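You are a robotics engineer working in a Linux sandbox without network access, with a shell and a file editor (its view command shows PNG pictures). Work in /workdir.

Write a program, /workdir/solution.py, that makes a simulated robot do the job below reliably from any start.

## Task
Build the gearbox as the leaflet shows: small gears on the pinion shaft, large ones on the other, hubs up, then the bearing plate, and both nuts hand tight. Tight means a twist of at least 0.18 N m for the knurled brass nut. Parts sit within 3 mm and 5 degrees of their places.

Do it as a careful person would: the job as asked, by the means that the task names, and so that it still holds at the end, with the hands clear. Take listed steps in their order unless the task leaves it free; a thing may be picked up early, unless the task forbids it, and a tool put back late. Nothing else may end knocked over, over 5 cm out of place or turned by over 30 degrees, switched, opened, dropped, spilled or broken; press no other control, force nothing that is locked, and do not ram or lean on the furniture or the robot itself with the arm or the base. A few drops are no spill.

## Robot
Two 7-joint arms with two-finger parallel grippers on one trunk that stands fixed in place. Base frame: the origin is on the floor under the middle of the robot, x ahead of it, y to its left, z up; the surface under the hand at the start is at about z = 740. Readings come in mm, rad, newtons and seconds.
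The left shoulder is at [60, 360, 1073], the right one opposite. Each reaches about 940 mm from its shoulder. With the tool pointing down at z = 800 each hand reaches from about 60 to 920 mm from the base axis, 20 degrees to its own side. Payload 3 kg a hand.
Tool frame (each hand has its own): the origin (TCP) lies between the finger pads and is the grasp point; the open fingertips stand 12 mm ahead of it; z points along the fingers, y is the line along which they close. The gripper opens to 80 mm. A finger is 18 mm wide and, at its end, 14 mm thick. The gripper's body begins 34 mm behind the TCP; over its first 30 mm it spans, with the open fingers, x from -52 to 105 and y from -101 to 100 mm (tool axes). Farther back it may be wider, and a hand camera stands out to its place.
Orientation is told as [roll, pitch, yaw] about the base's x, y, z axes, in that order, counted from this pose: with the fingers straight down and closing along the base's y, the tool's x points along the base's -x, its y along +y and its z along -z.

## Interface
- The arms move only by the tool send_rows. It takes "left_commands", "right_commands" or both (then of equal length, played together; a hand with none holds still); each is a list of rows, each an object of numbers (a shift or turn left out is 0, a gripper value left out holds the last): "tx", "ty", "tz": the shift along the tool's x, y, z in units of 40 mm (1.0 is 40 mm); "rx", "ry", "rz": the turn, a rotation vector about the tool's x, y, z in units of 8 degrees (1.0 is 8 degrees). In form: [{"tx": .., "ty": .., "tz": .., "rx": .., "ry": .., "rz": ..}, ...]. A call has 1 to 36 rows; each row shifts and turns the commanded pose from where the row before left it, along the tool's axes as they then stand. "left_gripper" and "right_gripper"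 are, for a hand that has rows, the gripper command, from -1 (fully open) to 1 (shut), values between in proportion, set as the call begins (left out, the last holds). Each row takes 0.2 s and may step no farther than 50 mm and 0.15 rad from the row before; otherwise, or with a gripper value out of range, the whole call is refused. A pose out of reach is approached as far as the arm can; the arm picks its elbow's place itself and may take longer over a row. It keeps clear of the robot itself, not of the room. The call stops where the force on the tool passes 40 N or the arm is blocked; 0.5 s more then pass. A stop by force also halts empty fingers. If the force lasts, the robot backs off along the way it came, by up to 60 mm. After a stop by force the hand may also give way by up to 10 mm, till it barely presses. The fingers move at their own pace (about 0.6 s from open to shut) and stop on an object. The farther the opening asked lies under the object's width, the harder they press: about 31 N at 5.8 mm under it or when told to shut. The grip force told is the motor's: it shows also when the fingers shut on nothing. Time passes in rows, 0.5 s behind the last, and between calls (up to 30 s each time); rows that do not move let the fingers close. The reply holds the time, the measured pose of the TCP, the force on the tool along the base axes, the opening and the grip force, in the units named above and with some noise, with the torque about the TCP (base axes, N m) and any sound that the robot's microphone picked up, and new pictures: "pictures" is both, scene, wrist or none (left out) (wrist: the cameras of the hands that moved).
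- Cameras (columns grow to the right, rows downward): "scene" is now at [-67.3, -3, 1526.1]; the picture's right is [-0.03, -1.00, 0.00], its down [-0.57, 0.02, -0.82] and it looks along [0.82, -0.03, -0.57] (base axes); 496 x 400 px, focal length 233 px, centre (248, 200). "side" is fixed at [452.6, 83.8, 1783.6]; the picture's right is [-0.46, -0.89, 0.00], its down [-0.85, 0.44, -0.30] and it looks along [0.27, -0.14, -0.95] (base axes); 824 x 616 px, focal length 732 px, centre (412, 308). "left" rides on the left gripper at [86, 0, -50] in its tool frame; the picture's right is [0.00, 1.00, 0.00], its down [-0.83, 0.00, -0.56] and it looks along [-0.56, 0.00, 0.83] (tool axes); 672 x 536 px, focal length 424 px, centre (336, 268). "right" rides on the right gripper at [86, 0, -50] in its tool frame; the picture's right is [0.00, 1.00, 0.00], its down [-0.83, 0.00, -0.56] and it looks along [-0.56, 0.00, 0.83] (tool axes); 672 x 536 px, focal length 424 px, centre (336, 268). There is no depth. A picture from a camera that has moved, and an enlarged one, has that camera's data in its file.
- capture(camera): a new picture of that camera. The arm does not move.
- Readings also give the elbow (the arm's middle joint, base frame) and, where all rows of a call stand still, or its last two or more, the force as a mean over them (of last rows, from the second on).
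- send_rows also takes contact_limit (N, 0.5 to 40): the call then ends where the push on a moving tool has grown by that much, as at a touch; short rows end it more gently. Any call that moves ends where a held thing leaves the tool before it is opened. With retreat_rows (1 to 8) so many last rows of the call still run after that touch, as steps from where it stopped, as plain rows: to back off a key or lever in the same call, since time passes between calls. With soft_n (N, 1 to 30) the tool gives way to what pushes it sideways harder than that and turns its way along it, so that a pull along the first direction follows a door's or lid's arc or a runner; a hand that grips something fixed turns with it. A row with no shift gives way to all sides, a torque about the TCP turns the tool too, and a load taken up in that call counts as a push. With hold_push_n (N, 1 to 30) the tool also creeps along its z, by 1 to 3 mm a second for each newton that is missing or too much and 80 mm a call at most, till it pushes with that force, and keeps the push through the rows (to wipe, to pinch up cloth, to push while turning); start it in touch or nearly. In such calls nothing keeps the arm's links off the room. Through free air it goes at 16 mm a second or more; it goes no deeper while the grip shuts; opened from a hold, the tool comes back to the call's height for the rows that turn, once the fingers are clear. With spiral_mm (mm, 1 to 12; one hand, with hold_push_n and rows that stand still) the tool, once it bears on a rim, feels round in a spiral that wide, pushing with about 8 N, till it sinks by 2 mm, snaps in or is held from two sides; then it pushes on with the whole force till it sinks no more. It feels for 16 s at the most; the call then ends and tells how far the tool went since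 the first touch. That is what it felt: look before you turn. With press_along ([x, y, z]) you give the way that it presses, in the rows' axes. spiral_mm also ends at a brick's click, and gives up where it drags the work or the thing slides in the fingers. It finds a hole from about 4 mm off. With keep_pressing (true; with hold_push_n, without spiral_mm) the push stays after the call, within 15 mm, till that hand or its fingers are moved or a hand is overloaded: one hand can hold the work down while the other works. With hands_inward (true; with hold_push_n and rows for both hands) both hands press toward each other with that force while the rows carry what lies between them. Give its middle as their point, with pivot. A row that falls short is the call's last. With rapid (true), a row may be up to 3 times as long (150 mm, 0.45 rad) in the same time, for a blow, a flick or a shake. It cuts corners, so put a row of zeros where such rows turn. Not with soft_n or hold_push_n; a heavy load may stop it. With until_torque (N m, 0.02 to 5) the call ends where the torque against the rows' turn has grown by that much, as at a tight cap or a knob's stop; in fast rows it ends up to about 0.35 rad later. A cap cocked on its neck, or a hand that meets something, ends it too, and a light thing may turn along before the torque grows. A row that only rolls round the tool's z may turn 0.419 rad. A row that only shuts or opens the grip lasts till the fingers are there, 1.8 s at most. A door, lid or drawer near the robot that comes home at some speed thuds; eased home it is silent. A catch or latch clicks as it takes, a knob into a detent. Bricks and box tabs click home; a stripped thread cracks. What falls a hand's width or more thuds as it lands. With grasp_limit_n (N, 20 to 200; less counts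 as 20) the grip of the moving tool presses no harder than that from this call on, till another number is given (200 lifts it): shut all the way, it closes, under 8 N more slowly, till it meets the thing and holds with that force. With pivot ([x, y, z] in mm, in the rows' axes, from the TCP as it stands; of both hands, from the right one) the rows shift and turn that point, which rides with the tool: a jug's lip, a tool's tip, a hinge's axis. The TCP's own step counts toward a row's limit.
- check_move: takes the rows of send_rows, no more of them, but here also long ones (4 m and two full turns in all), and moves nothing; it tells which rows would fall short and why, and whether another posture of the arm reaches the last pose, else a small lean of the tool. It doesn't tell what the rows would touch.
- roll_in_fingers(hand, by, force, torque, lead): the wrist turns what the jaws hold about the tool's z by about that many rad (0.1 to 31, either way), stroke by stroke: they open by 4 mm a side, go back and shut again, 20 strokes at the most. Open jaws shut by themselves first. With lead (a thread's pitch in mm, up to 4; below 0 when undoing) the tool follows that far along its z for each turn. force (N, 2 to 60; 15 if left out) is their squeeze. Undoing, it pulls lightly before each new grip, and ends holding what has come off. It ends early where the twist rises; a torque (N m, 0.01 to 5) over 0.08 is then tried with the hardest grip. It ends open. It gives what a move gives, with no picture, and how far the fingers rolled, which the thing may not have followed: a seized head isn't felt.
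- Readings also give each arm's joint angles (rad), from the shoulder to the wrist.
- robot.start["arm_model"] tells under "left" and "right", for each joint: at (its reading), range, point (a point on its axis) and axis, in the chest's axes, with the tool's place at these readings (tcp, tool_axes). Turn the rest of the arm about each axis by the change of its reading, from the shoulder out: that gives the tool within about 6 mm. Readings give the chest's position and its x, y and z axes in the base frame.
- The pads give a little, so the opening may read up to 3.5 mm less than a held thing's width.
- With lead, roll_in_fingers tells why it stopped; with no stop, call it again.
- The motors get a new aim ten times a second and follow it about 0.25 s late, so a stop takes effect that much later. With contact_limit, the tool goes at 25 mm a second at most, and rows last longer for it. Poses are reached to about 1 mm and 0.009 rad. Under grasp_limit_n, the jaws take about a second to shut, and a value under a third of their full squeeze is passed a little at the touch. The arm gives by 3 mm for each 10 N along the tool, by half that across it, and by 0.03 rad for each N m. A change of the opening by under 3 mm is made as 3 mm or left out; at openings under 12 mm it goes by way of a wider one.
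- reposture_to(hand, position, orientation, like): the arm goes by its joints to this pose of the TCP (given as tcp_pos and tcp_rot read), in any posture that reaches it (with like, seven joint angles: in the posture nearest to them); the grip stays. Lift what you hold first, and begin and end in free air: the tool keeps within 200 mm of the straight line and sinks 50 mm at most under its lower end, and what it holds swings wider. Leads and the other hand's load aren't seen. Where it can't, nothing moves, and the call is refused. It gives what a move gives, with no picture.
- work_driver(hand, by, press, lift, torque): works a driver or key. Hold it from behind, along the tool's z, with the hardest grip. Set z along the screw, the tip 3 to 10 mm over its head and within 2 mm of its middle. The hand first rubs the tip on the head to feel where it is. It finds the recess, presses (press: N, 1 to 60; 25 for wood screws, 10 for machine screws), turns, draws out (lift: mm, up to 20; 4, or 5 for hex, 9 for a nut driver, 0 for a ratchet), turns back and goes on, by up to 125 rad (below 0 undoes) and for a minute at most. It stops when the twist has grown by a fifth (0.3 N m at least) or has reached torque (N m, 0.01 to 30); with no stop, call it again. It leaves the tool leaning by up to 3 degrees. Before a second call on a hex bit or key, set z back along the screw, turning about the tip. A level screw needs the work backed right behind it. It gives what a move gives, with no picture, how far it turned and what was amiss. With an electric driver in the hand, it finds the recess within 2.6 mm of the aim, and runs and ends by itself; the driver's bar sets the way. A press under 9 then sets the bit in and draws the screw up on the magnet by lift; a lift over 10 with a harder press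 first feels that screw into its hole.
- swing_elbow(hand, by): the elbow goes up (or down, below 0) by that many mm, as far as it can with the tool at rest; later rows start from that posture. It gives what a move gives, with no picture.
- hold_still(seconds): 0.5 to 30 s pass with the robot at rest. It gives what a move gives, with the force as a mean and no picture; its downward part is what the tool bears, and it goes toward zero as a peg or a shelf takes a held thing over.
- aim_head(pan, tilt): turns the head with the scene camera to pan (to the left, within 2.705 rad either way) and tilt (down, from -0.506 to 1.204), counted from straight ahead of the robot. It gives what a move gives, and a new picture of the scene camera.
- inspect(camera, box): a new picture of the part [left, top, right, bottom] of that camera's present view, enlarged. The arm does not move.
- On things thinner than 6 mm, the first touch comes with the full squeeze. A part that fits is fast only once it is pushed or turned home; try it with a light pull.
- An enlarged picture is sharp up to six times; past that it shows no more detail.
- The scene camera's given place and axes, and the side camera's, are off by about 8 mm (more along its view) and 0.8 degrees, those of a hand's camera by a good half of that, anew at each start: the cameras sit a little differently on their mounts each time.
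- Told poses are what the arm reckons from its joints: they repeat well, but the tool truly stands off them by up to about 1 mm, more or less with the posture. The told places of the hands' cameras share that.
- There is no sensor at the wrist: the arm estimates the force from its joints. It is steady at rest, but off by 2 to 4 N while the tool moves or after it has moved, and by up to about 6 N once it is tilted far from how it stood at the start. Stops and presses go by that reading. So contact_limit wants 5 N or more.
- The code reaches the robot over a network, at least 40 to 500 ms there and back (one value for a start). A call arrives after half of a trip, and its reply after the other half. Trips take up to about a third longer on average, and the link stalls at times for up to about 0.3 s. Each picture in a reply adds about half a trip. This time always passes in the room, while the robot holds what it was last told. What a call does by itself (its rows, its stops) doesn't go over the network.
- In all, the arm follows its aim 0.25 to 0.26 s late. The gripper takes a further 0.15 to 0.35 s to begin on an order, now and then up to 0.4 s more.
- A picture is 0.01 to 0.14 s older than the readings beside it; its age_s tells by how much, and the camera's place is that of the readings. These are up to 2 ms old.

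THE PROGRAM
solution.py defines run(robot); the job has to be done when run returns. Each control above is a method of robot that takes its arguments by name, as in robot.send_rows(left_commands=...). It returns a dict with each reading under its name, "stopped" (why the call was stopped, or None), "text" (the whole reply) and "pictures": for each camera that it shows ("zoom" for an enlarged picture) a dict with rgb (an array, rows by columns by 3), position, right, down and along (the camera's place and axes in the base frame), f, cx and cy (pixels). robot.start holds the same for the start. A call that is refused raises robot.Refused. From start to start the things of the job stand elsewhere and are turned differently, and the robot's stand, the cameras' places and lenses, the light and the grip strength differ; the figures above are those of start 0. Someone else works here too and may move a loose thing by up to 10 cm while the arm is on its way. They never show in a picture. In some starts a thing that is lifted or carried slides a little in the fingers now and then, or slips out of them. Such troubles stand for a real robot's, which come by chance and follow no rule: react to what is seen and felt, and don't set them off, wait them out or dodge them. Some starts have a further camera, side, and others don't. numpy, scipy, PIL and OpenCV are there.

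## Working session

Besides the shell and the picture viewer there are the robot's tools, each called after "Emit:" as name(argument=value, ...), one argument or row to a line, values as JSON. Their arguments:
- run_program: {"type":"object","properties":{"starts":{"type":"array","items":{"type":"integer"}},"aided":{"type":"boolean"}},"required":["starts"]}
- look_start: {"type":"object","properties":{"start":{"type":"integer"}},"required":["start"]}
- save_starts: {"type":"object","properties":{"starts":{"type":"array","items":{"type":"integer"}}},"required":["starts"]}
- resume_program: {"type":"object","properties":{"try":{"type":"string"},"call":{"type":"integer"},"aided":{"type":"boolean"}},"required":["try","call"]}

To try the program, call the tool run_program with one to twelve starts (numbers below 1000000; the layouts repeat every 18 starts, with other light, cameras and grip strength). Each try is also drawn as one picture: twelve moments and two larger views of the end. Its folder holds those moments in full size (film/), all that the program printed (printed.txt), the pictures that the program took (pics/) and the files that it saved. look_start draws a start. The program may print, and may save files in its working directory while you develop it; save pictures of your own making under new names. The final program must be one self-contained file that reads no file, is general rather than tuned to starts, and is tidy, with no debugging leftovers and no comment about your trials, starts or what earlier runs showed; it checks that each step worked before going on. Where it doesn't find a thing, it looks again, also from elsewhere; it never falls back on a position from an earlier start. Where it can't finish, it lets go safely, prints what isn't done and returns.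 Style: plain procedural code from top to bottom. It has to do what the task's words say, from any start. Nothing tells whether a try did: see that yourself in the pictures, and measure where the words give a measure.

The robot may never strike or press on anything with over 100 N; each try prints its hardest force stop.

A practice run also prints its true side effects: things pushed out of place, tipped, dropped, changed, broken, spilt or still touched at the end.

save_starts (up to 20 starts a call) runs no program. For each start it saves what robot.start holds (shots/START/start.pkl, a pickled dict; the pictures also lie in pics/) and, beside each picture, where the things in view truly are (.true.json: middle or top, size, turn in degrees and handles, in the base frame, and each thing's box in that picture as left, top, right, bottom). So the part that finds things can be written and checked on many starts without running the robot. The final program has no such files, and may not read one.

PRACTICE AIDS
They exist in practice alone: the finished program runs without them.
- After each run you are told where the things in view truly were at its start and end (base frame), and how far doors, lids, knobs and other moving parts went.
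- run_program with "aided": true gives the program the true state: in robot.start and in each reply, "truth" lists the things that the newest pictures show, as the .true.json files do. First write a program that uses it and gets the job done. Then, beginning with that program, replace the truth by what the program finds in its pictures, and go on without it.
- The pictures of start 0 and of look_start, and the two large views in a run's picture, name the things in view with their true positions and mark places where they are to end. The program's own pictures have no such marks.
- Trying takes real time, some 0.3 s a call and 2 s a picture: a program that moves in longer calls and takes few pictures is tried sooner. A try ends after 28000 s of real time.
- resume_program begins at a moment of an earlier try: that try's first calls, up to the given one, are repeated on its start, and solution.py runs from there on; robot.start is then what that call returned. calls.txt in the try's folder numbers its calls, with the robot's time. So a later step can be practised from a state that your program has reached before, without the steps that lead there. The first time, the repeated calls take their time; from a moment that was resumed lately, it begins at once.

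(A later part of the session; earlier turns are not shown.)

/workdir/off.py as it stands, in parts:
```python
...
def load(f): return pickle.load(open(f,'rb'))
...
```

Emit:
run_program(
  starts=[146,147,148,149,150,151,152,153,154,155,156,157],
)

```text
start 146: the program ran to its end; ended at 1024 s after 348 calls; force stops 0; side effects: none; picture: runs/075_start146/film.png
truly, at the start (base frame, mm): pinion shaft middle [844.0, -264.0, 804.0], turned -73.0 degrees; splined shaft middle [864.0, -330.0, 809.0], turned -73.0 degrees; large red marked gear middle [605.0, -259.0, 749.0], turned -48.0 degrees; large yellow marked gear middle [711.0, 165.0, 749.0], turned -76.0 degrees; small yellow marked gear middle [577.0, -361.0, 749.0], turned 85.0 degrees; large green marked gear middle [719.0, -245.0, 749.0], turned -136.0 degrees; small green marked gear middle [610.0, 206.0, 749.0], turned 101.0 degrees; large blue marked gear middle [725.0, -373.0, 749.0], turned 167.0 degrees; small blue marked gear middle [750.0, 320.0, 749.0], turned 140.0 degrees; bearing plate middle [625.0, -40.0, 746.0], turned -94.0 degrees; knurled brass nut middle [663.0, 96.0, 747.0], turned 0.0 degrees; knurled brass nut middle [757.0, 246.0, 747.0], turned -9.0 degrees
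truly, at the end (base frame, mm): pinion shaft middle [760.0, -46.0, 827.0], turned -72.0 degrees; splined shaft middle [760.0, -94.0, 832.0], turned -78.0 degrees; large red marked gear middle [760.0, -94.0, 800.0], turned -5.0 degrees; large yellow marked gear middle [760.0, -94.0, 818.0], turned -22.0 degrees; small yellow marked gear middle [760.0, -46.0, 818.0], turned 124.0 degrees; large green marked gear middle [760.0, -94.0, 836.0], turned -90.0 degrees; small green marked gear middle [760.0, -46.0, 836.0], turned 153.0 degrees; large blue marked gear middle [760.0, -94.0, 854.0], turned -149.0 degrees; small blue marked gear middle [760.0, -46.0, 854.0], turned -173.0 degrees; bearing plate middle [761.0, -75.0, 870.0], turned -90.0 degrees; knurled brass nut middle [760.0, -2.0, 881.0], turned 34.0 degrees

start 147: the program ran to its end; ended at 930 s after 323 calls; force stops 0; side effects: none; picture: runs/075_start147/film.png
truly, at the start (base frame, mm): pinion shaft middle [848.0, -287.0, 804.0], turned -105.0 degrees; splined shaft middle [830.0, -354.0, 809.0], turned -105.0 degrees; large red marked gear middle [617.0, -287.0, 749.0], turned -60.0 degrees; large yellow marked gear middle [728.0, 180.0, 749.0], turned -128.0 degrees; small yellow marked gear middle [622.0, -428.0, 749.0], turned 104.0 degrees; large green marked gear middle [728.0, -263.0, 749.0], turned -121.0 degrees; small green marked gear middle [594.0, 200.0, 749.0], turned 121.0 degrees; large blue marked gear middle [698.0, -392.0, 749.0], turned 177.0 degrees; small blue marked gear middle [624.0, 312.0, 749.0], turned 120.0 degrees; bearing plate middle [589.0, -43.0, 746.0], turned -80.0 degrees; knurled brass nut middle [625.0, 102.0, 747.0], turned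 -19.0 degrees; knurled brass nut middle [706.0, 267.0, 747.0], turned 18.0 degrees; shaft block middle [839.0, -320.0, 752.0], turned -105.0 degrees
truly, at the end (base frame, mm): pinion shaft middle [760.0, -46.0, 827.0], turned -102.0 degrees; splined shaft middle [760.0, -94.0, 832.0], turned -104.0 degrees; large red marked gear middle [760.0, -94.0, 800.0], turned -24.0 degrees; large yellow marked gear middle [760.0, -94.0, 818.0], turned -84.0 degrees; small yellow marked gear middle [760.0, -46.0, 818.0], turned 153.0 degrees; large green marked gear middle [760.0, -94.0, 836.0], turned -77.0 degrees; small green marked gear middle [760.0, -46.0, 836.0], turned 153.0 degrees; large blue marked gear middle [760.0, -94.0, 854.0], turned -141.0 degrees; small blue marked gear middle [760.0, -46.0, 854.0], turned 158.0 degrees; bearing plate middle [760.0, -75.0, 870.0], turned -90.0 degrees; knurled brass nut middle [760.0, -148.0, 881.0], turned 23.0 degrees; knurled brass nut middle [760.0, -2.0, 881.0], turned 40.0 degrees; shaft block middle [839.0, -320.0, 752.0], turned -105.0 degrees

start 148: the program ran to its end; ended at 1076 s after 334 calls; force stops 0; side effects: none; picture: runs/075_start148/film.png
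truly, at the start (base frame, mm): pinion shaft middle [869.0, -232.0, 804.0], turned -117.0 degrees; splined shaft middle [837.0, -294.0, 809.0], turned -117.0 degrees; large red marked gear middle [604.0, -246.0, 749.0], turned -57.0 degrees; large yellow marked gear middle [716.0, 205.0, 749.0], turned -122.0 degrees; small yellow marked gear middle [723.0, -315.0, 749.0], turned 101.0 degrees; large green marked gear middle [732.0, -218.0, 749.0], turned -138.0 degrees; small green marked gear middle [574.0, 162.0, 749.0], turned 131.0 degrees; large blue marked gear middle [788.0, -403.0, 749.0], turned 175.0 degrees; small blue marked gear middle [574.0, 254.0, 749.0], turned 152.0 degrees; bearing plate middle [630.0, -28.0, 746.0], turned -104.0 degrees; knurled brass nut middle [680.0, 125.0, 747.0], turned 6.0 degrees; knurled brass nut middle [792.0, 191.0, 747.0], turned -1.0 degrees
truly, at the end (base frame, mm): pinion shaft middle [760.0, -46.0, 827.0], turned -119.0 degrees; splined shaft middle [760.0, -94.0, 832.0], turned -120.0 degrees; large red marked gear middle [760.0, -94.0, 800.0], turned -29.0 degrees; large yellow marked gear middle [760.0, -94.0, 818.0], turned -69.0 degrees; small yellow marked gear middle [760.0, -46.0, 818.0], turned 165.0 degrees; large green marked gear middle [760.0, -94.0, 836.0], turned -114.0 degrees; small green marked gear middle [760.0, -46.0, 836.0], turned -176.0 degrees; large blue marked gear middle [760.0, -94.0, 854.0], turned -148.0 degrees; small blue marked gear middle [760.0, -46.0, 854.0], turned -158.0 degrees; bearing plate middle [760.0, -75.0, 870.0], turned -90.0 degrees; knurled brass nut middle [760.0, -148.0, 881.0], turned -69.0 degrees; knurled brass nut middle [760.0, -2.0, 881.0], turned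 31.0 degrees

start 149: the program ran to its end; ended at 913 s after 308 calls; force stops 0; side effects: none; picture: runs/075_start149/film.png
truly, at the start (base frame, mm): pinion shaft middle [866.0, -289.0, 804.0], turned -95.0 degrees; splined shaft middle [860.0, -359.0, 809.0], turned -95.0 degrees; large red marked gear middle [617.0, -220.0, 749.0], turned -68.0 degrees; large yellow marked gear middle [709.0, 176.0, 749.0], turned -86.0 degrees; small yellow marked gear middle [658.0, -422.0, 749.0], turned 111.0 degrees; large green marked gear middle [728.0, -232.0, 749.0], turned -144.0 degrees; small green marked gear middle [621.0, 168.0, 749.0], turned 122.0 degrees; large blue marked gear middle [739.0, -384.0, 749.0], turned 164.0 degrees; small blue marked gear middle [572.0, 252.0, 749.0], turned 155.0 degrees; bearing plate middle [588.0, -26.0, 746.0], turned -92.0 degrees; knurled brass nut middle [652.0, 51.0, 747.0], turned 15.0 degrees; knurled brass nut middle [731.0, 281.0, 747.0], turned 0.0 degrees
truly, at the end (base frame, mm): pinion shaft middle [760.0, -46.0, 827.0], turned -94.0 degrees; splined shaft middle [760.0, -94.0, 832.0], turned -90.0 degrees; large red marked gear middle [760.0, -94.0, 800.0], turned -26.0 degrees; large yellow marked gear middle [760.0, -94.0, 818.0], turned -41.0 degrees; small yellow marked gear middle [760.0, -46.0, 818.0], turned 161.0 degrees; large green marked gear middle [760.0, -94.0, 836.0], turned -99.0 degrees; small green marked gear middle [760.0, -46.0, 836.0], turned -157.0 degrees; large blue marked gear middle [760.0, -94.0, 854.0], turned -149.0 degrees; small blue marked gear middle [760.0, -46.0, 854.0], turned -158.0 degrees; bearing plate middle [760.0, -75.0, 870.0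], turned -89.0 degrees; knurled brass nut middle [760.0, -148.0, 881.0], turned -97.0 degrees; knurled brass nut middle [760.0, -2.0, 881.0], turned 40.0 degrees

start 150: the program ran to its end; ended at 1084 s after 346 calls; force stops 0; side effects: none; picture: runs/075_start150/film.png
truly, at the start (base frame, mm): pinion shaft middle [848.0, -262.0, 804.0], turned -88.0 degrees; splined shaft middle [851.0, -332.0, 809.0], turned -88.0 degrees; large red marked gear middle [610.0, -239.0, 749.0], turned -86.0 degrees; large yellow marked gear middle [740.0, 202.0, 749.0], turned -95.0 degrees; small yellow marked gear middle [710.0, -437.0, 749.0], turned 88.0 degrees; large green marked gear middle [715.0, -208.0, 749.0], turned -137.0 degrees; small green marked gear middle [653.0, 92.0, 749.0], turned 99.0 degrees; large blue marked gear middle [729.0, -348.0, 749.0], turned -137.0 degrees; small blue marked gear middle [592.0, 286.0, 749.0], turned 168.0 degrees; bearing plate middle [581.0, -60.0, 746.0], turned -74.0 degrees; knurled brass nut middle [672.0, 162.0, 747.0], turned 16.0 degrees; knurled brass nut middle [842.0, 118.0, 747.0], turned 8.0 degrees
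truly, at the end (base frame, mm): pinion shaft middle [760.0, -46.0, 827.0], turned -88.0 degrees; splined shaft middle [760.0, -94.0, 832.0], turned -89.0 degrees; large red marked gear middle [760.0, -94.0, 800.0], turned -40.0 degrees; large yellow marked gear middle [760.0, -94.0, 818.0], turned -50.0 degrees; small yellow marked gear middle [760.0, -46.0, 818.0], turned 135.0 degrees; large green marked gear middle [760.0, -94.0, 836.0], turned -100.0 degrees; small green marked gear middle [760.0, -46.0, 836.0], turned -175.0 degrees; large blue marked gear middle [760.0, -94.0, 854.0], turned -88.0 degrees; small blue marked gear middle [760.0, -46.0, 854.0], turned -150.0 degrees; bearing plate middle [760.0, -75.0, 870.0], turned -90.0 degrees; knurled brass nut middle [760.0, -148.0, 881.0], turned 69.0 degrees; knurled brass nut middle [760.0, -2.0, 881.0], turned 58.0 degrees

start 151: the program ran to its end; ended at 1103 s after 446 calls; force stops 0; side effects: none; picture: runs/075_start151/film.png
truly, at the start (base frame, mm): pinion shaft middle [844.0, -318.0, 804.0], turned -78.0 degrees; splined shaft middle [859.0, -386.0, 809.0], turned -78.0 degrees; large red marked gear middle [621.0, -278.0, 749.0], turned -81.0 degrees; large yellow marked gear middle [700.0, 175.0, 749.0], turned -91.0 degrees; small yellow marked gear middle [611.0, -364.0, 749.0], turned 130.0 degrees; large green marked gear middle [738.0, -245.0, 749.0], turned -118.0 degrees; small green marked gear middle [609.0, 217.0, 749.0], turned 101.0 degrees; large blue marked gear middle [736.0, -395.0, 749.0], turned -142.0 degrees; small blue marked gear middle [724.0, 280.0, 749.0], turned 141.0 degrees; bearing plate middle [615.0, -134.0, 746.0], turned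 -59.0 degrees; knurled brass nut middle [640.0, 29.0, 747.0], turned 19.0 degrees; knurled brass nut middle [794.0, 275.0, 747.0], turned -27.0 degrees; shaft block middle [851.0, -352.0, 752.0], turned -78.0 degrees
truly, at the end (base frame, mm): pinion shaft middle [760.0, -46.0, 827.0], turned -81.0 degrees; splined shaft middle [760.0, -94.0, 832.0], turned -82.0 degrees; large red marked gear middle [760.0, -94.0, 800.0], turned -42.0 degrees; large yellow marked gear middle [760.0, -94.0, 818.0], turned -11.0 degrees; small yellow marked gear middle [760.0, -46.0, 818.0], turned 167.0 degrees; large green marked gear middle [760.0, -94.0, 836.0], turned -67.0 degrees; small green marked gear middle [760.0, -46.0, 836.0], turned 158.0 degrees; large blue marked gear middle [760.0, -94.0, 854.0], turned -109.0 degrees; small blue marked gear middle [760.0, -46.0, 854.0], turned -158.0 degrees; bearing plate middle [760.0, -75.0, 870.0], turned -90.0 degrees; knurled brass nut middle [760.0, -148.0, 881.0], turned 118.0 degrees; knurled brass nut middle [760.0, -2.0, 881.0], turned 28.0 degrees

start 152: the program ran to its end; ended at 1079 s after 333 calls; force stops 0; side effects: none; picture: runs/075_start152/film.png
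truly, at the start (base frame, mm): pinion shaft middle [841.0, -244.0, 804.0], turned -95.0 degrees; splined shaft middle [835.0, -314.0, 809.0], turned -95.0 degrees; large red marked gear middle [622.0, -242.0, 749.0], turned -53.0 degrees; large yellow marked gear middle [706.0, 182.0, 749.0], turned -89.0 degrees; small yellow marked gear middle [623.0, -345.0, 749.0], turned 112.0 degrees; large green marked gear middle [735.0, -238.0, 749.0], turned -161.0 degrees; small green marked gear middle [602.0, 210.0, 749.0], turned 136.0 degrees; large blue marked gear middle [725.0, -377.0, 749.0], turned -157.0 degrees; small blue marked gear middle [716.0, 302.0, 749.0], turned 157.0 degrees; bearing plate middle [573.0, -37.0, 746.0], turned -81.0 degrees; knurled brass nut middle [688.0, 13.0, 747.0], turned 21.0 degrees; knurled brass nut middle [778.0, 220.0, 747.0], turned -13.0 degrees
truly, at the end (base frame, mm): pinion shaft middle [760.0, -46.0, 827.0], turned -105.0 degrees; splined shaft middle [760.0, -94.0, 832.0], turned -94.0 degrees; large red marked gear middle [760.0, -94.0, 800.0], turned -1.0 degrees; large yellow marked gear middle [760.0, -94.0, 818.0], turned -31.0 degrees; small yellow marked gear middle [760.0, -46.0, 818.0], turned 164.0 degrees; large green marked gear middle [760.0, -94.0, 836.0], turned -112.0 degrees; small green marked gear middle [760.0, -46.0, 836.0], turned -174.0 degrees; large blue marked gear middle [760.0, -94.0, 854.0], turned -111.0 degrees; small blue marked gear middle [760.0, -46.0, 854.0], turned -157.0 degrees; bearing plate middle [760.0, -75.0, 870.0], turned -90.0 degrees; knurled brass nut middle [760.0, -148.0, 881.0], turned 84.0 degrees; knurled brass nut middle [760.0, -2.0, 881.0], turned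 23.0 degrees

start 153: the program ran to its end; ended at 931 s after 310 calls; force stops 0; side effects: none; picture: runs/075_start153/film.png
truly, at the start (base frame, mm): pinion shaft middle [842.0, -288.0, 804.0], turned -88.0 degrees; splined shaft middle [845.0, -358.0, 809.0], turned -88.0 degrees; large red marked gear middle [609.0, -250.0, 749.0], turned -81.0 degrees; large yellow marked gear middle [690.0, 167.0, 749.0], turned -79.0 degrees; small yellow marked gear middle [635.0, -360.0, 749.0], turned 101.0 degrees; large green marked gear middle [737.0, -238.0, 749.0], turned -157.0 degrees; small green marked gear middle [573.0, 165.0, 749.0], turned 125.0 degrees; large blue marked gear middle [746.0, -359.0, 749.0], turned -163.0 degrees; small blue marked gear middle [641.0, 259.0, 749.0], turned 159.0 degrees; bearing plate middle [591.0, -54.0, 746.0], turned -78.0 degrees; knurled brass nut middle [596.0, 73.0, 747.0], turned -28.0 degrees; knurled brass nut middle [831.0, 201.0, 747.0], turned -6.0 degrees
truly, at the end (base frame, mm): pinion shaft middle [760.0, -46.0, 827.0], turned -85.0 degrees; splined shaft middle [760.0, -94.0, 832.0], turned -88.0 degrees; large red marked gear middle [760.0, -94.0, 800.0], turned -41.0 degrees; large yellow marked gear middle [760.0, -94.0, 818.0], turned -34.0 degrees; small yellow marked gear middle [760.0, -46.0, 818.0], turned 146.0 degrees; large green marked gear middle [760.0, -94.0, 836.0], turned -112.0 degrees; small green marked gear middle [760.0, -46.0, 836.0], turned 165.0 degrees; large blue marked gear middle [760.0, -94.0, 854.0], turned -111.0 degrees; small blue marked gear middle [760.0, -46.0, 854.0], turned -157.0 degrees; bearing plate middle [761.0, -75.0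, 870.0], turned -90.0 degrees; knurled brass nut middle [760.0, -148.0, 881.0], turned -8.0 degrees; knurled brass nut middle [760.0, -2.0, 881.0], turned 50.0 degrees; shaft block middle [844.0, -324.0, 752.0], turned -88.0 degrees

start 154: the program ran to its end; ended at 953 s after 347 calls; force stops 0; side effects: none; picture: runs/075_start154/film.png
truly, at the start (base frame, mm): pinion shaft middle [836.0, -325.0, 804.0], turned -89.0 degrees; splined shaft middle [838.0, -395.0, 809.0], turned -89.0 degrees; large red marked gear middle [608.0, -238.0, 749.0], turned -37.0 degrees; large yellow marked gear middle [728.0, 193.0, 749.0], turned -105.0 degrees; small yellow marked gear middle [579.0, -403.0, 749.0], turned 89.0 degrees; large green marked gear middle [773.0, -217.0, 749.0], turned -156.0 degrees; small green marked gear middle [627.0, 219.0, 749.0], turned 133.0 degrees; large blue marked gear middle [705.0, -372.0, 749.0], turned -160.0 degrees; small blue marked gear middle [652.0, 300.0, 749.0], turned 164.0 degrees; bearing plate middle [649.0, -64.0, 746.0], turned -93.0 degrees; knurled brass nut middle [554.0, -9.0, 747.0], turned 10.0 degrees; knurled brass nut middle [870.0, 242.0, 747.0], turned 36.0 degrees
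truly, at the end (base frame, mm): pinion shaft middle [760.0, -46.0, 827.0], turned -90.0 degrees; splined shaft middle [760.0, -94.0, 832.0], turned -93.0 degrees; large red marked gear middle [760.0, -94.0, 800.0], turned 3.0 degrees; large yellow marked gear middle [760.0, -94.0, 818.0], turned -43.0 degrees; small yellow marked gear middle [760.0, -46.0, 818.0], turned 144.0 degrees; large green marked gear middle [760.0, -94.0, 836.0], turned -158.0 degrees; small green marked gear middle [760.0, -46.0, 836.0], turned 178.0 degrees; large blue marked gear middle [760.0, -94.0, 854.0], turned -110.0 degrees; small blue marked gear middle [760.0, -46.0, 854.0], turned -158.0 degrees; bearing plate middle [760.0, -75.0, 870.0], turned -90.0 degrees; knurled brass nut middle [760.0, -148.0, 881.0], turned 28.0 degrees; knurled brass nut middle [760.0, -2.0, 881.0], turned 84.0 degrees; shaft block middle [837.0, -360.0, 752.0], turned -89.0 degrees

start 155: the program ran to its end; ended at 1162 s after 399 calls; force stops 0; side effects: none; picture: runs/075_start155/film.png
truly, at the start (base frame, mm): pinion shaft middle [849.0, -276.0, 804.0], turned -90.0 degrees; splined shaft middle [849.0, -346.0, 809.0], turned -90.0 degrees; large red marked gear middle [617.0, -253.0, 749.0], turned -100.0 degrees; large yellow marked gear middle [722.0, 174.0, 749.0], turned -132.0 degrees; small yellow marked gear middle [621.0, -345.0, 749.0], turned 95.0 degrees; large green marked gear middle [737.0, -249.0, 749.0], turned -152.0 degrees; small green marked gear middle [598.0, 200.0, 749.0], turned 152.0 degrees; large blue marked gear middle [741.0, -362.0, 749.0], turned -165.0 degrees; small blue marked gear middle [662.0, 291.0, 749.0], turned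 -177.0 degrees; bearing plate middle [627.0, -106.0, 746.0], turned -115.0 degrees; knurled brass nut middle [621.0, 137.0, 747.0], turned 21.0 degrees; knurled brass nut middle [866.0, 121.0, 747.0], turned 30.0 degrees
truly, at the end (base frame, mm): pinion shaft middle [760.0, -46.0, 827.0], turned -91.0 degrees; splined shaft middle [760.0, -94.0, 832.0], turned -92.0 degrees; large red marked gear middle [760.0, -94.0, 800.0], turned -58.0 degrees; large yellow marked gear middle [760.0, -94.0, 818.0], turned -90.0 degrees; small yellow marked gear middle [760.0, -45.0, 818.0], turned 144.0 degrees; large green marked gear middle [760.0, -94.0, 836.0], turned -111.0 degrees; small green marked gear middle [760.0, -46.0, 836.0], turned -159.0 degrees; large blue marked gear middle [760.0, -94.0, 854.0], turned -117.0 degrees; small blue marked gear middle [760.0, -46.0, 854.0], turned -134.0 degrees; bearing plate middle [760.0, -75.0, 870.0], turned -90.0 degrees; knurled brass nut middle [760.0, -148.0, 881.0], turned 38.0 degrees; knurled brass nut middle [760.0, -2.0, 881.0], turned 78.0 degrees

start 156: the program ran to its end; ended at 984 s after 369 calls; force stops 0; side effects: none; picture: runs/075_start156/film.png
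truly, at the start (base frame, mm): pinion shaft middle [844.0, -243.0, 804.0], turned -95.0 degrees; splined shaft middle [837.0, -313.0, 809.0], turned -95.0 degrees; large red marked gear middle [607.0, -278.0, 749.0], turned -68.0 degrees; large yellow marked gear middle [733.0, 302.0, 749.0], turned -121.0 degrees; small yellow marked gear middle [678.0, -425.0, 749.0], turned 99.0 degrees; large green marked gear middle [711.0, -206.0, 749.0], turned -151.0 degrees; small green marked gear middle [645.0, 173.0, 749.0], turned 149.0 degrees; large blue marked gear middle [745.0, -333.0, 749.0], turned 165.0 degrees; small blue marked gear middle [723.0, 188.0, 749.0], turned 177.0 degrees; bearing plate middle [626.0, -37.0, 746.0], turned -103.0 degrees; knurled brass nut middle [552.0, 4.0, 747.0], turned 7.0 degrees; knurled brass nut middle [806.0, 196.0, 747.0], turned 10.0 degrees; shaft block middle [840.0, -278.0, 752.0], turned -95.0 degrees
truly, at the end (base frame, mm): pinion shaft middle [760.0, -46.0, 827.0], turned -95.0 degrees; splined shaft middle [760.0, -94.0, 832.0], turned -101.0 degrees; large red marked gear middle [760.0, -94.0, 800.0], turned -26.0 degrees; large yellow marked gear middle [761.0, -94.0, 818.0], turned -67.0 degrees; small yellow marked gear middle [760.0, -46.0, 818.0], turned 144.0 degrees; large green marked gear middle [760.0, -94.0, 836.0], turned -113.0 degrees; small green marked gear middle [760.0, -46.0, 836.0], turned -121.0 degrees; large blue marked gear middle [761.0, -94.0, 854.0], turned -161.0 degrees; small blue marked gear middle [760.0, -46.0, 854.0], turned -112.0 degrees; bearing plate middle [761.0, -75.0, 870.0], turned -90.0 degrees; knurled brass nut middle [760.0, -148.0, 881.0], turned -36.0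 degrees; knurled brass nut middle [760.0, -2.0, 881.0], turned 53.0 degrees

start 157: the program ran to its end; ended at 992 s after 350 calls; force stops 0; side effects: none; picture: runs/075_start157/film.png
truly, at the start (base frame, mm): pinion shaft middle [853.0, -258.0, 804.0], turned -105.0 degrees; splined shaft middle [835.0, -326.0, 809.0], turned -105.0 degrees; large red marked gear middle [608.0, -251.0, 749.0], turned -76.0 degrees; large yellow marked gear middle [722.0, 210.0, 749.0], turned -132.0 degrees; small yellow marked gear middle [616.0, -358.0, 749.0], turned 68.0 degrees; large green marked gear middle [717.0, -218.0, 749.0], turned -154.0 degrees; small green marked gear middle [579.0, 201.0, 749.0], turned 121.0 degrees; large blue marked gear middle [703.0, -391.0, 749.0], turned -173.0 degrees; small blue marked gear middle [735.0, 332.0, 749.0], turned 128.0 degrees; bearing plate middle [630.0, -76.0, 746.0], turned -81.0 degrees; knurled brass nut middle [606.0, 131.0, 747.0], turned 20.0 degrees; knurled brass nut middle [829.0, 134.0, 747.0], turned 15.0 degrees
truly, at the end (base frame, mm): pinion shaft middle [760.0, -46.0, 827.0], turned -116.0 degrees; splined shaft middle [760.0, -94.0, 832.0], turned -105.0 degrees; large red marked gear middle [760.0, -94.0, 800.0], turned -19.0 degrees; large yellow marked gear middle [760.0, -94.0, 818.0], turned -86.0 degrees; small yellow marked gear middle [760.0, -46.0, 818.0], turned 115.0 degrees; large green marked gear middle [760.0, -94.0, 836.0], turned -112.0 degrees; small green marked gear middle [760.0, -46.0, 836.0], turned 165.0 degrees; large blue marked gear middle [760.0, -94.0, 854.0], turned -125.0 degrees; small blue marked gear middle [760.0, -46.0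, 854.0], turned 170.0 degrees; bearing plate middle [760.0, -75.0, 870.0], turned -90.0 degrees; knurled brass nut middle [760.0, -148.0, 881.0], turned 56.0 degrees; knurled brass nut middle [760.0, -2.0, 881.0], turned 72.0 degrees
```

```bash
cd /workdir; wc -c runs/075_*/printed.txt; ls runs/075_start146/pics/*right.png | tail -3; ls runs/075_start146/film | tail -4; cat mont.py
```

```text
0 runs/075_start146/printed.txt
0 runs/075_start147/printed.txt
0 runs/075_start148/printed.txt
0 runs/075_start149/printed.txt
0 runs/075_start150/printed.txt
0 runs/075_start151/printed.txt
0 runs/075_start152/printed.txt
0 runs/075_start153/printed.txt
0 runs/075_start154/printed.txt
0 runs/075_start155/printed.txt
0 runs/075_start156/printed.txt
0 runs/075_start157/printed.txt
0 total
runs/075_start146/pics/372_right.png
runs/075_start146/pics/374_right.png
runs/075_start146/pics/397_right.png
08_426s.png
09_716s.png
10_868s.png
11_1024s.png
import sys
from PIL import Image
def mont(files,out,cols=3,rot=180,sc=1.0):
    ims=[Image.open(f).convert('RGB').rotate(rot) for f in files]
    ims=[i.resize((int(i.width*sc),int(i.height*sc)),Image.LANCZOS) for i in ims]
    w=max(i.width for i in ims);h=max(i.height for i in ims)
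    W=Image.new('RGB',(w*cols,h*((len(ims)+cols-1)//cols)))
    for k,i in enumerate(ims): W.paste(i,((k%cols)*w,(k//cols)*h))
    W.save(out)
if __name__=='__main__':
    mont(sys.argv[4:],'/workdir/pics/a.png',int(sys.argv[1]),int(sys.argv[2]),float(sys.argv[3]))
```

View /workdir/runs/075_start146/film.png

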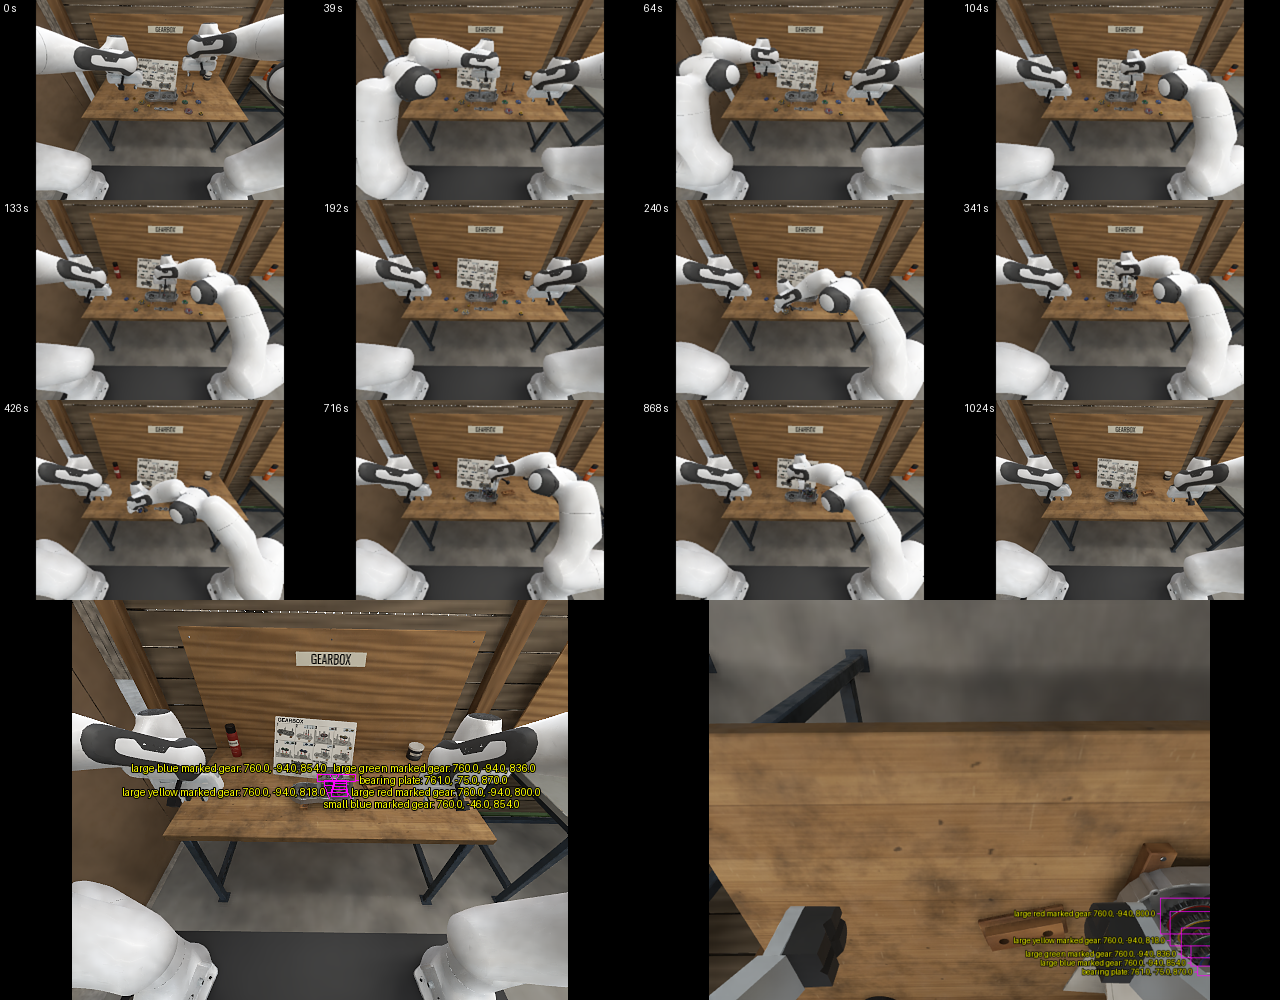

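```bash
cd /workdir; python mont.py 1 180 1.3 runs/075_start146/pics/397_right.png
```

```text
(no output)
```

View /workdir/pics/a.png

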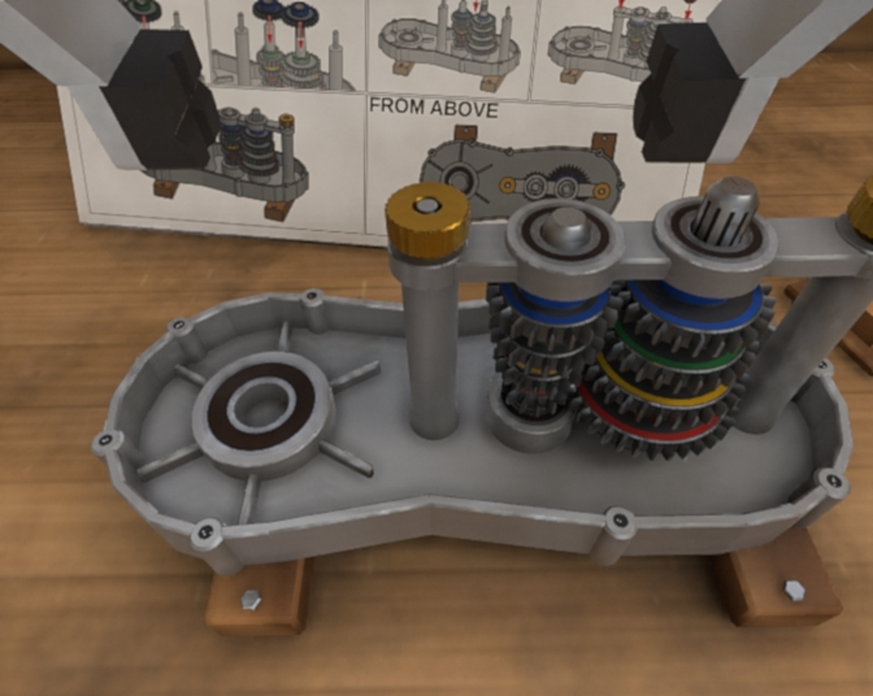

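```bash
cd /workdir; ls runs/075_start151/pics | head -8; ls runs/075_start151/pics | wc -l; cat runs/075_start151/pics/$(ls runs/075_start151/pics | grep json | tail -1) | head -c 700; echo; for s in 146 147 148 149 150 151 152 153 154 155 156 157; do echo $s $(ls runs/075_start$s/pics/*.png | wc -l) $(grep -c roll_in runs/075_start$s/calls.txt); done; ls runs/075_start146/pics/*right.png | tail -14 | xargs -n1 basename | tr '\n' ' '
```

```text
000_left.json
000_left.png
000_right.json
000_right.png
000_scene.json
000_scene.png
000_side.json
000_side.png
288
{"position": [624.4, -2.7, 987.2], "right": [-0.001, 1.0, 0.0046], "down": [0.7699, -0.0022, 0.6381], "along": [0.6381, 0.0041, -0.7699], "f": 424.3, "cx": 336.0, "cy": 268.0, "age_s": 0.036}
146 106 6
147 99 6
148 98 6
149 92 6
150 103 7
151 144 6
152 99 6
153 92 7
154 103 6
155 120 6
156 116 6
157 105 6
289_right.png 291_right.png 296_right.png 298_right.png 304_right.png 307_right.png 312_right.png 314_right.png 337_right.png 365_right.png 367_right.png 372_right.png 374_right.png 397_right.png 
```

```bash
cd /workdir; cat > seq.py <<'EOF'
import sys,json,glob,os,numpy as np
for d in sys.argv[1:]:
    out=[]
    for f in sorted(glob.glob(d+'/pics/*.json')):
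        b=os.path.basename(f)
        if b.startswith('000') or 'true' in b: continue
        j=json.load(open(f)); r,dn,a=(np.array(j[k]) for k in('right','down','along'))
        x=-0.83*dn-0.56*a; z=-0.56*dn+0.83*a
        p=np.array(j['position'])-86*x+50*z
        out.append('%s%s(%d,%d,%d)'%(int(b[:3]),b[4].upper(),*p))
    print(d,' '.join(out[18:]))
EOF
python seq.py runs/075_start151 runs/075_start155 runs/075_start156; python mont.py 2 180 0.8 runs/075_start146/pics/337_right.png runs/075_start146/pics/374_right.png
```

```text
runs/075_start151 53R(859,-385,924) 55R(859,-386,894) 60R(858,-385,888) 63R(759,-93,925) 74R(843,-317,914) 78R(774,-320,961) 80R(852,-317,933) 83R(852,-316,933) 85R(852,-317,933) 88R(771,-449,948) 90R(771,-299,949) 92R(844,-317,914) 96R(775,-320,962) 98R(852,-317,933) 101R(852,-317,933) 103R(852,-317,933) 106R(771,-449,949) 108R(771,-299,949) 110R(844,-317,913) 113R(844,-316,884) 117R(844,-317,879) 120R(760,-45,914) 130R(619,-277,834) 132R(620,-278,786) 137R(621,-277,788) 139R(759,-93,931) 146R(715,-93,946) 150L(700,175,832) 152L(700,175,784) 156L(700,175,787) 159L(620,130,788) 166R(620,129,833) 168R(621,128,784) 172R(621,128,788) 174R(657,71,933) 177R(641,60,954) 179R(617,125,833) 181R(617,126,785) 186R(618,126,788) 188R(759,-94,930) 195R(714,-94,946) 197R(609,-364,833) 199R(611,-364,785) 203R(611,-363,788) 206R(760,-46,922) 212R(715,-45,946) 214R(739,-245,833) 217R(738,-244,785) 221R(737,-245,788) 223R(738,-244,869) 225R(737,-244,951) 227R(740,-245,833) 230R(740,-244,785) 234R(741,-245,787) 236R(760,-93,930) 243R(715,-93,946) 246L(610,217,832) 248L(609,218,784) 252L(608,217,786) 255L(580,190,788) 261R(579,190,835) 263R(579,190,787) 268R(579,190,789) 270R(760,-44,923) 276R(714,-45,946) 279R(735,-394,833) 281R(735,-394,786) 285R(735,-393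,788) 287R(735,-394,952) 289R(736,-394,929) 291R(736,-394,929) 294R(736,-394,929) 296R(736,-394,833) 298R(737,-394,785) 302R(737,-394,787) 304R(759,-93,931) 311R(715,-93,945) 314L(725,278,834) 316L(725,279,786) 321L(725,280,788) 323L(611,159,789) 329R(609,159,832) 331R(610,160,785) 335R(610,160,788) 338R(759,-44,921) 344R(714,-45,945) 348L(611,-130,825) 351L(612,-130,778) 355L(612,-130,780) 357L(597,-119,782) 364R(597,-118,825) 367R(598,-119,777) 371R(598,-118,779) 373R(760,-69,922) 379R(715,-93,946) 381R(639,28,826) 383R(641,28,777) 388R(640,29,780) 390R(687,-39,936) 392R(687,-39,950) 394R(670,-20,828) 399R(672,-21,782) 401R(650,-20,783) 406R(649,-19,826) 409R(650,-21,778) 413R(649,-20,780) 415R(648,-20,866) 417R(649,-20,950) 419R(651,-15,825) 421R(652,-14,778) 425R(652,-14,780) 427R(760,-147,920) 450R(715,-147,946) 453L(794,274,825) 455L(794,274,777) 459L(793,273,780) 461L(640,129,781) 467R(640,130,826) 469R(640,128,778) 473R(640,128,780) 476R(760,-2,920) 499R(715,-2,945)
runs/075_start155 53R(849,-345,924) 55R(849,-345,894) 60R(849,-345,888) 63R(760,-94,923) 74R(849,-274,914) 77R(849,-275,883) 82R(849,-275,878) 84R(759,-45,914) 95R(615,-252,834) 98R(615,-252,786) 103R(615,-253,788) 105R(759,-94,932) 112R(715,-93,945) 116L(721,173,831) 118L(721,173,783) 123L(721,174,786) 125L(599,60,788) 132R(600,59,833) 135R(600,60,785) 139R(600,60,787) 142R(760,-93,931) 149R(714,-93,946) 151R(621,-345,833) 153R(621,-345,785) 158R(621,-345,788) 160R(760,-44,921) 167R(714,-45,946) 169R(737,-247,832) 171R(737,-247,785) 176R(737,-247,788) 178R(759,-92,930) 185R(714,-93,945) 187R(596,199,834) 189R(597,200,785) 194R(596,200,788) 196R(759,-45,920) 203R(714,-45,946) 205R(741,-361,833) 207R(740,-361,784) 212R(740,-361,787) 214R(760,-93,931) 221R(715,-93,945) 224L(660,289,832) 226L(661,289,784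) 230L(660,290,787) 233L(569,199,789) 239R(569,199,833) 242R(571,200,785) 246R(571,200,787) 248R(760,-44,921) 255R(714,-45,945) 258L(626,-99,825) 260L(625,-100,777) 264L(625,-100,780) 266L(589,-76,782) 269L(589,-76,951) 272R(598,-80,828) 274R(599,-79,779) 278R(598,-79,782) 281R(587,-46,783) 286R(588,-47,825) 288R(586,-46,778) 292R(587,-46,780) 294R(758,-69,922) 301R(714,-93,946) 303R(618,136,825) 305R(621,138,777) 309R(621,137,780) 311R(707,-40,935) 314R(707,-40,951) 316R(590,-14,826) 318R(591,-14,778) 322R(591,-14,780) 324R(590,-14,880) 326R(590,-14,951) 328R(579,-52,825) 332R(579,-51,826) 334R(579,-52,778) 338R(579,-52,780) 340R(610,-200,876) 343R(610,-8,876) 353L(589,180,781) 359R(590,179,825) 362R(589,180,777) 366R(590,180,780) 368R(759,-147,920) 391R(715,-146,945) 395L(858,122,838) 397L(858,122,790) 402L(880,163,824) 405L(886,159,826) 410L(886,159,781) 412L(638,130,782) 419R(640,130,825) 421R(643,131,777) 425R(642,131,780) 427R(760,0,920) 452R(714,-2,946)
runs/075_start156 52R(837,-311,924) 54R(836,-312,894) 59R(837,-312,889) 62R(758,-93,924) 73R(843,-242,913) 75R(843,-242,883) 80R(843,-242,878) 83R(759,-45,915) 94R(605,-277,834) 97R(605,-277,786) 102R(606,-277,789) 104R(759,-94,931) 111R(715,-92,945) 115L(733,299,833) 117L(733,299,784) 122L(733,299,787) 124L(569,130,787) 131R(569,130,833) 134R(571,130,785) 138R(570,131,788) 141R(760,-92,931) 148R(715,-93,946) 150R(679,-424,833) 152R(678,-424,785) 157R(678,-423,788) 159R(760,-44,920) 166R(714,-45,945) 168R(710,-205,833) 170R(710,-205,785) 175R(710,-205,788) 177R(759,-93,930) 184R(715,-92,946) 186R(643,172,833) 188R(644,174,785) 193R(644,173,787) 195R(760,-45,920) 202R(715,-44,945) 204R(745,-332,833) 206R(745,-332,785) 211R(744,-331,788) 213R(744,-331,862) 215R(744,-332,951) 217R(741,-329,833) 219R(740,-329,785) 224R(740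,-329,788) 226R(751,-209,930) 228R(751,-209,949) 230R(747,-247,832) 233R(747,-246,785) 237R(747,-246,788) 239R(760,-94,930) 246R(715,-92,945) 249L(722,187,832) 251L(722,187,784) 255L(722,186,786) 258L(640,130,787) 264R(641,130,832) 266R(640,131,784) 271R(640,131,788) 273R(640,131,901) 275R(609,105,957) 277R(640,126,833) 279R(640,126,785) 283R(640,126,787) 286R(760,-45,921) 292R(715,-45,945) 294R(625,-31,826) 296R(625,-31,778) 301R(626,-31,782) 303R(585,-36,781) 308R(586,-36,825) 310R(586,-35,777) 314R(585,-35,780) 316R(759,-69,923) 323R(715,-92,945) 325R(551,4,825) 327R(551,4,777) 331R(551,5,780) 334R(552,4,867) 336R(551,3,951) 338R(538,11,826) 340R(538,11,778) 344R(539,11,780) 346R(759,-147,920) 369R(715,-147,946) 372L(806,194,825) 374L(805,193,777) 378L(805,192,780) 380L(618,148,781) 387R(619,150,826) 389R(619,150,778) 393R(620,150,781) 395R(760,-1,921) 418R(714,-1,946)
```

View /workdir/pics/a.png

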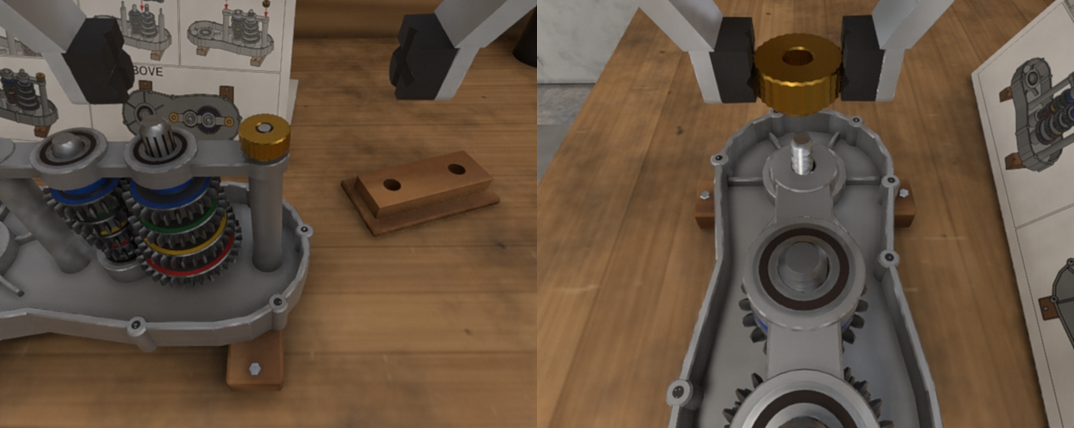

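```bash
cd /workdir; P=runs/075_start151/pics; python mont.py 3 180 0.62 $P/074_right.png $P/092_right.png $P/110_right.png $P/174_right.png $P/223_right.png $P/287_right.png $P/390_right.png $P/415_right.png $P/499_right.png; grep -n "def standing_shaft" -A42 src/c_find.py
```

```text
153:def standing_shaft(views, part, spots, least=0.0):
154-    """The pose of a shaft on one of the spots, from views on two sides, or None. least: agreement asked of each."""
155-    likeness = shaft_likeness(views, spots)
156-    pose, agree = fit(views, part, flat_pose(*spots[likeness.argmax()]), on_level(part), spans=(1.2, 1.0))
157-    in_each = all(fit([view], part, pose, [1e-3] * 6, spans=(1.0,))[1] >= least for view in views)
158-    return pose if likeness.max() > 0.09 and agree > 0.35 and in_each else None
159-
160-
161-def shaft_slide(view, part, pose):
162-    """How far down from the pose a shaft has plainly slid, going by the lower edge of its band."""
163-    (feature, radius, bottom), slides = part['band'], np.arange(-9, 36, 0.5)
164-    arcs = near_side(view, pose, 72, 0.75) * radius + (bottom - slides)[:, None, None] * UP
165-    values = sample(view, feature, placed(pose, arcs))
166-    marked = (values if feature == 'red' else abs(np.diff(values))).mean(axis=1)
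167-    edge = np.nan_to_num(np.convolve(marked, np.repeat((-1, 1), 6) / 6, 'valid'))
168-    slide = slides[edge.argmax() + 6]
169-    log('  slide', slide, edge.max())
170-    return slide if edge.max() > 0.15 and abs(slide) > 3 else 0.0
171-
172-
173-def spots_around(middle, least, most, step=0.6):
174-    spots = level_grid(middle[2], (middle[0] - most, middle[0] + most, middle[1] - most, middle[1] + most), step)
175-    distance = np.linalg.norm(spots - middle, axis=-1)
176-    return spots[(distance >= least) & (distance <= most)]
177-
178-
179-def spot_red_bands(view):
180-    """Where the pinion shaft may stand in its block, going by small patches of red."""
181-    grid = level_grid(TABLE + 39, BENCH, 2.0)
182-    red = ring_contrast(np.minimum(from_above(view, 'red', grid), 0.4), 2.0, 0.0, 9.0, 14.0)
183-    eye = camera_of(view)[0]
184-    return [(spot + 8 * unit(spot - eye)) * (1, 1, 0) + IN_BLOCK * UP for spot in peaks(red, grid, 0.06, 12)]
185-
186-
187-def spot_leaflet(views):
188-    """Points round the white leaflet's footprint: what is pale in every view that sees it."""
189-    grid = level_grid(TABLE, (BENCH[0], BENCH[1] + 160, BENCH[2], BENCH[3]), 4.0)
190-    seen, pale = 0, 0
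191-    for view in views:
192-        light, grey = (from_above(view, feature, grid) for feature in ('light', 'grey'))
193-        white = (grey > 0.6) & (light > np.nanmedian(light[grey < 0.2]) + 0.1)
194-        pale = pale + ndimage.binary_closing(white, np.ones((7, 7))) * np.isfinite(light)
195-        seen = seen + np.isfinite(light)
```

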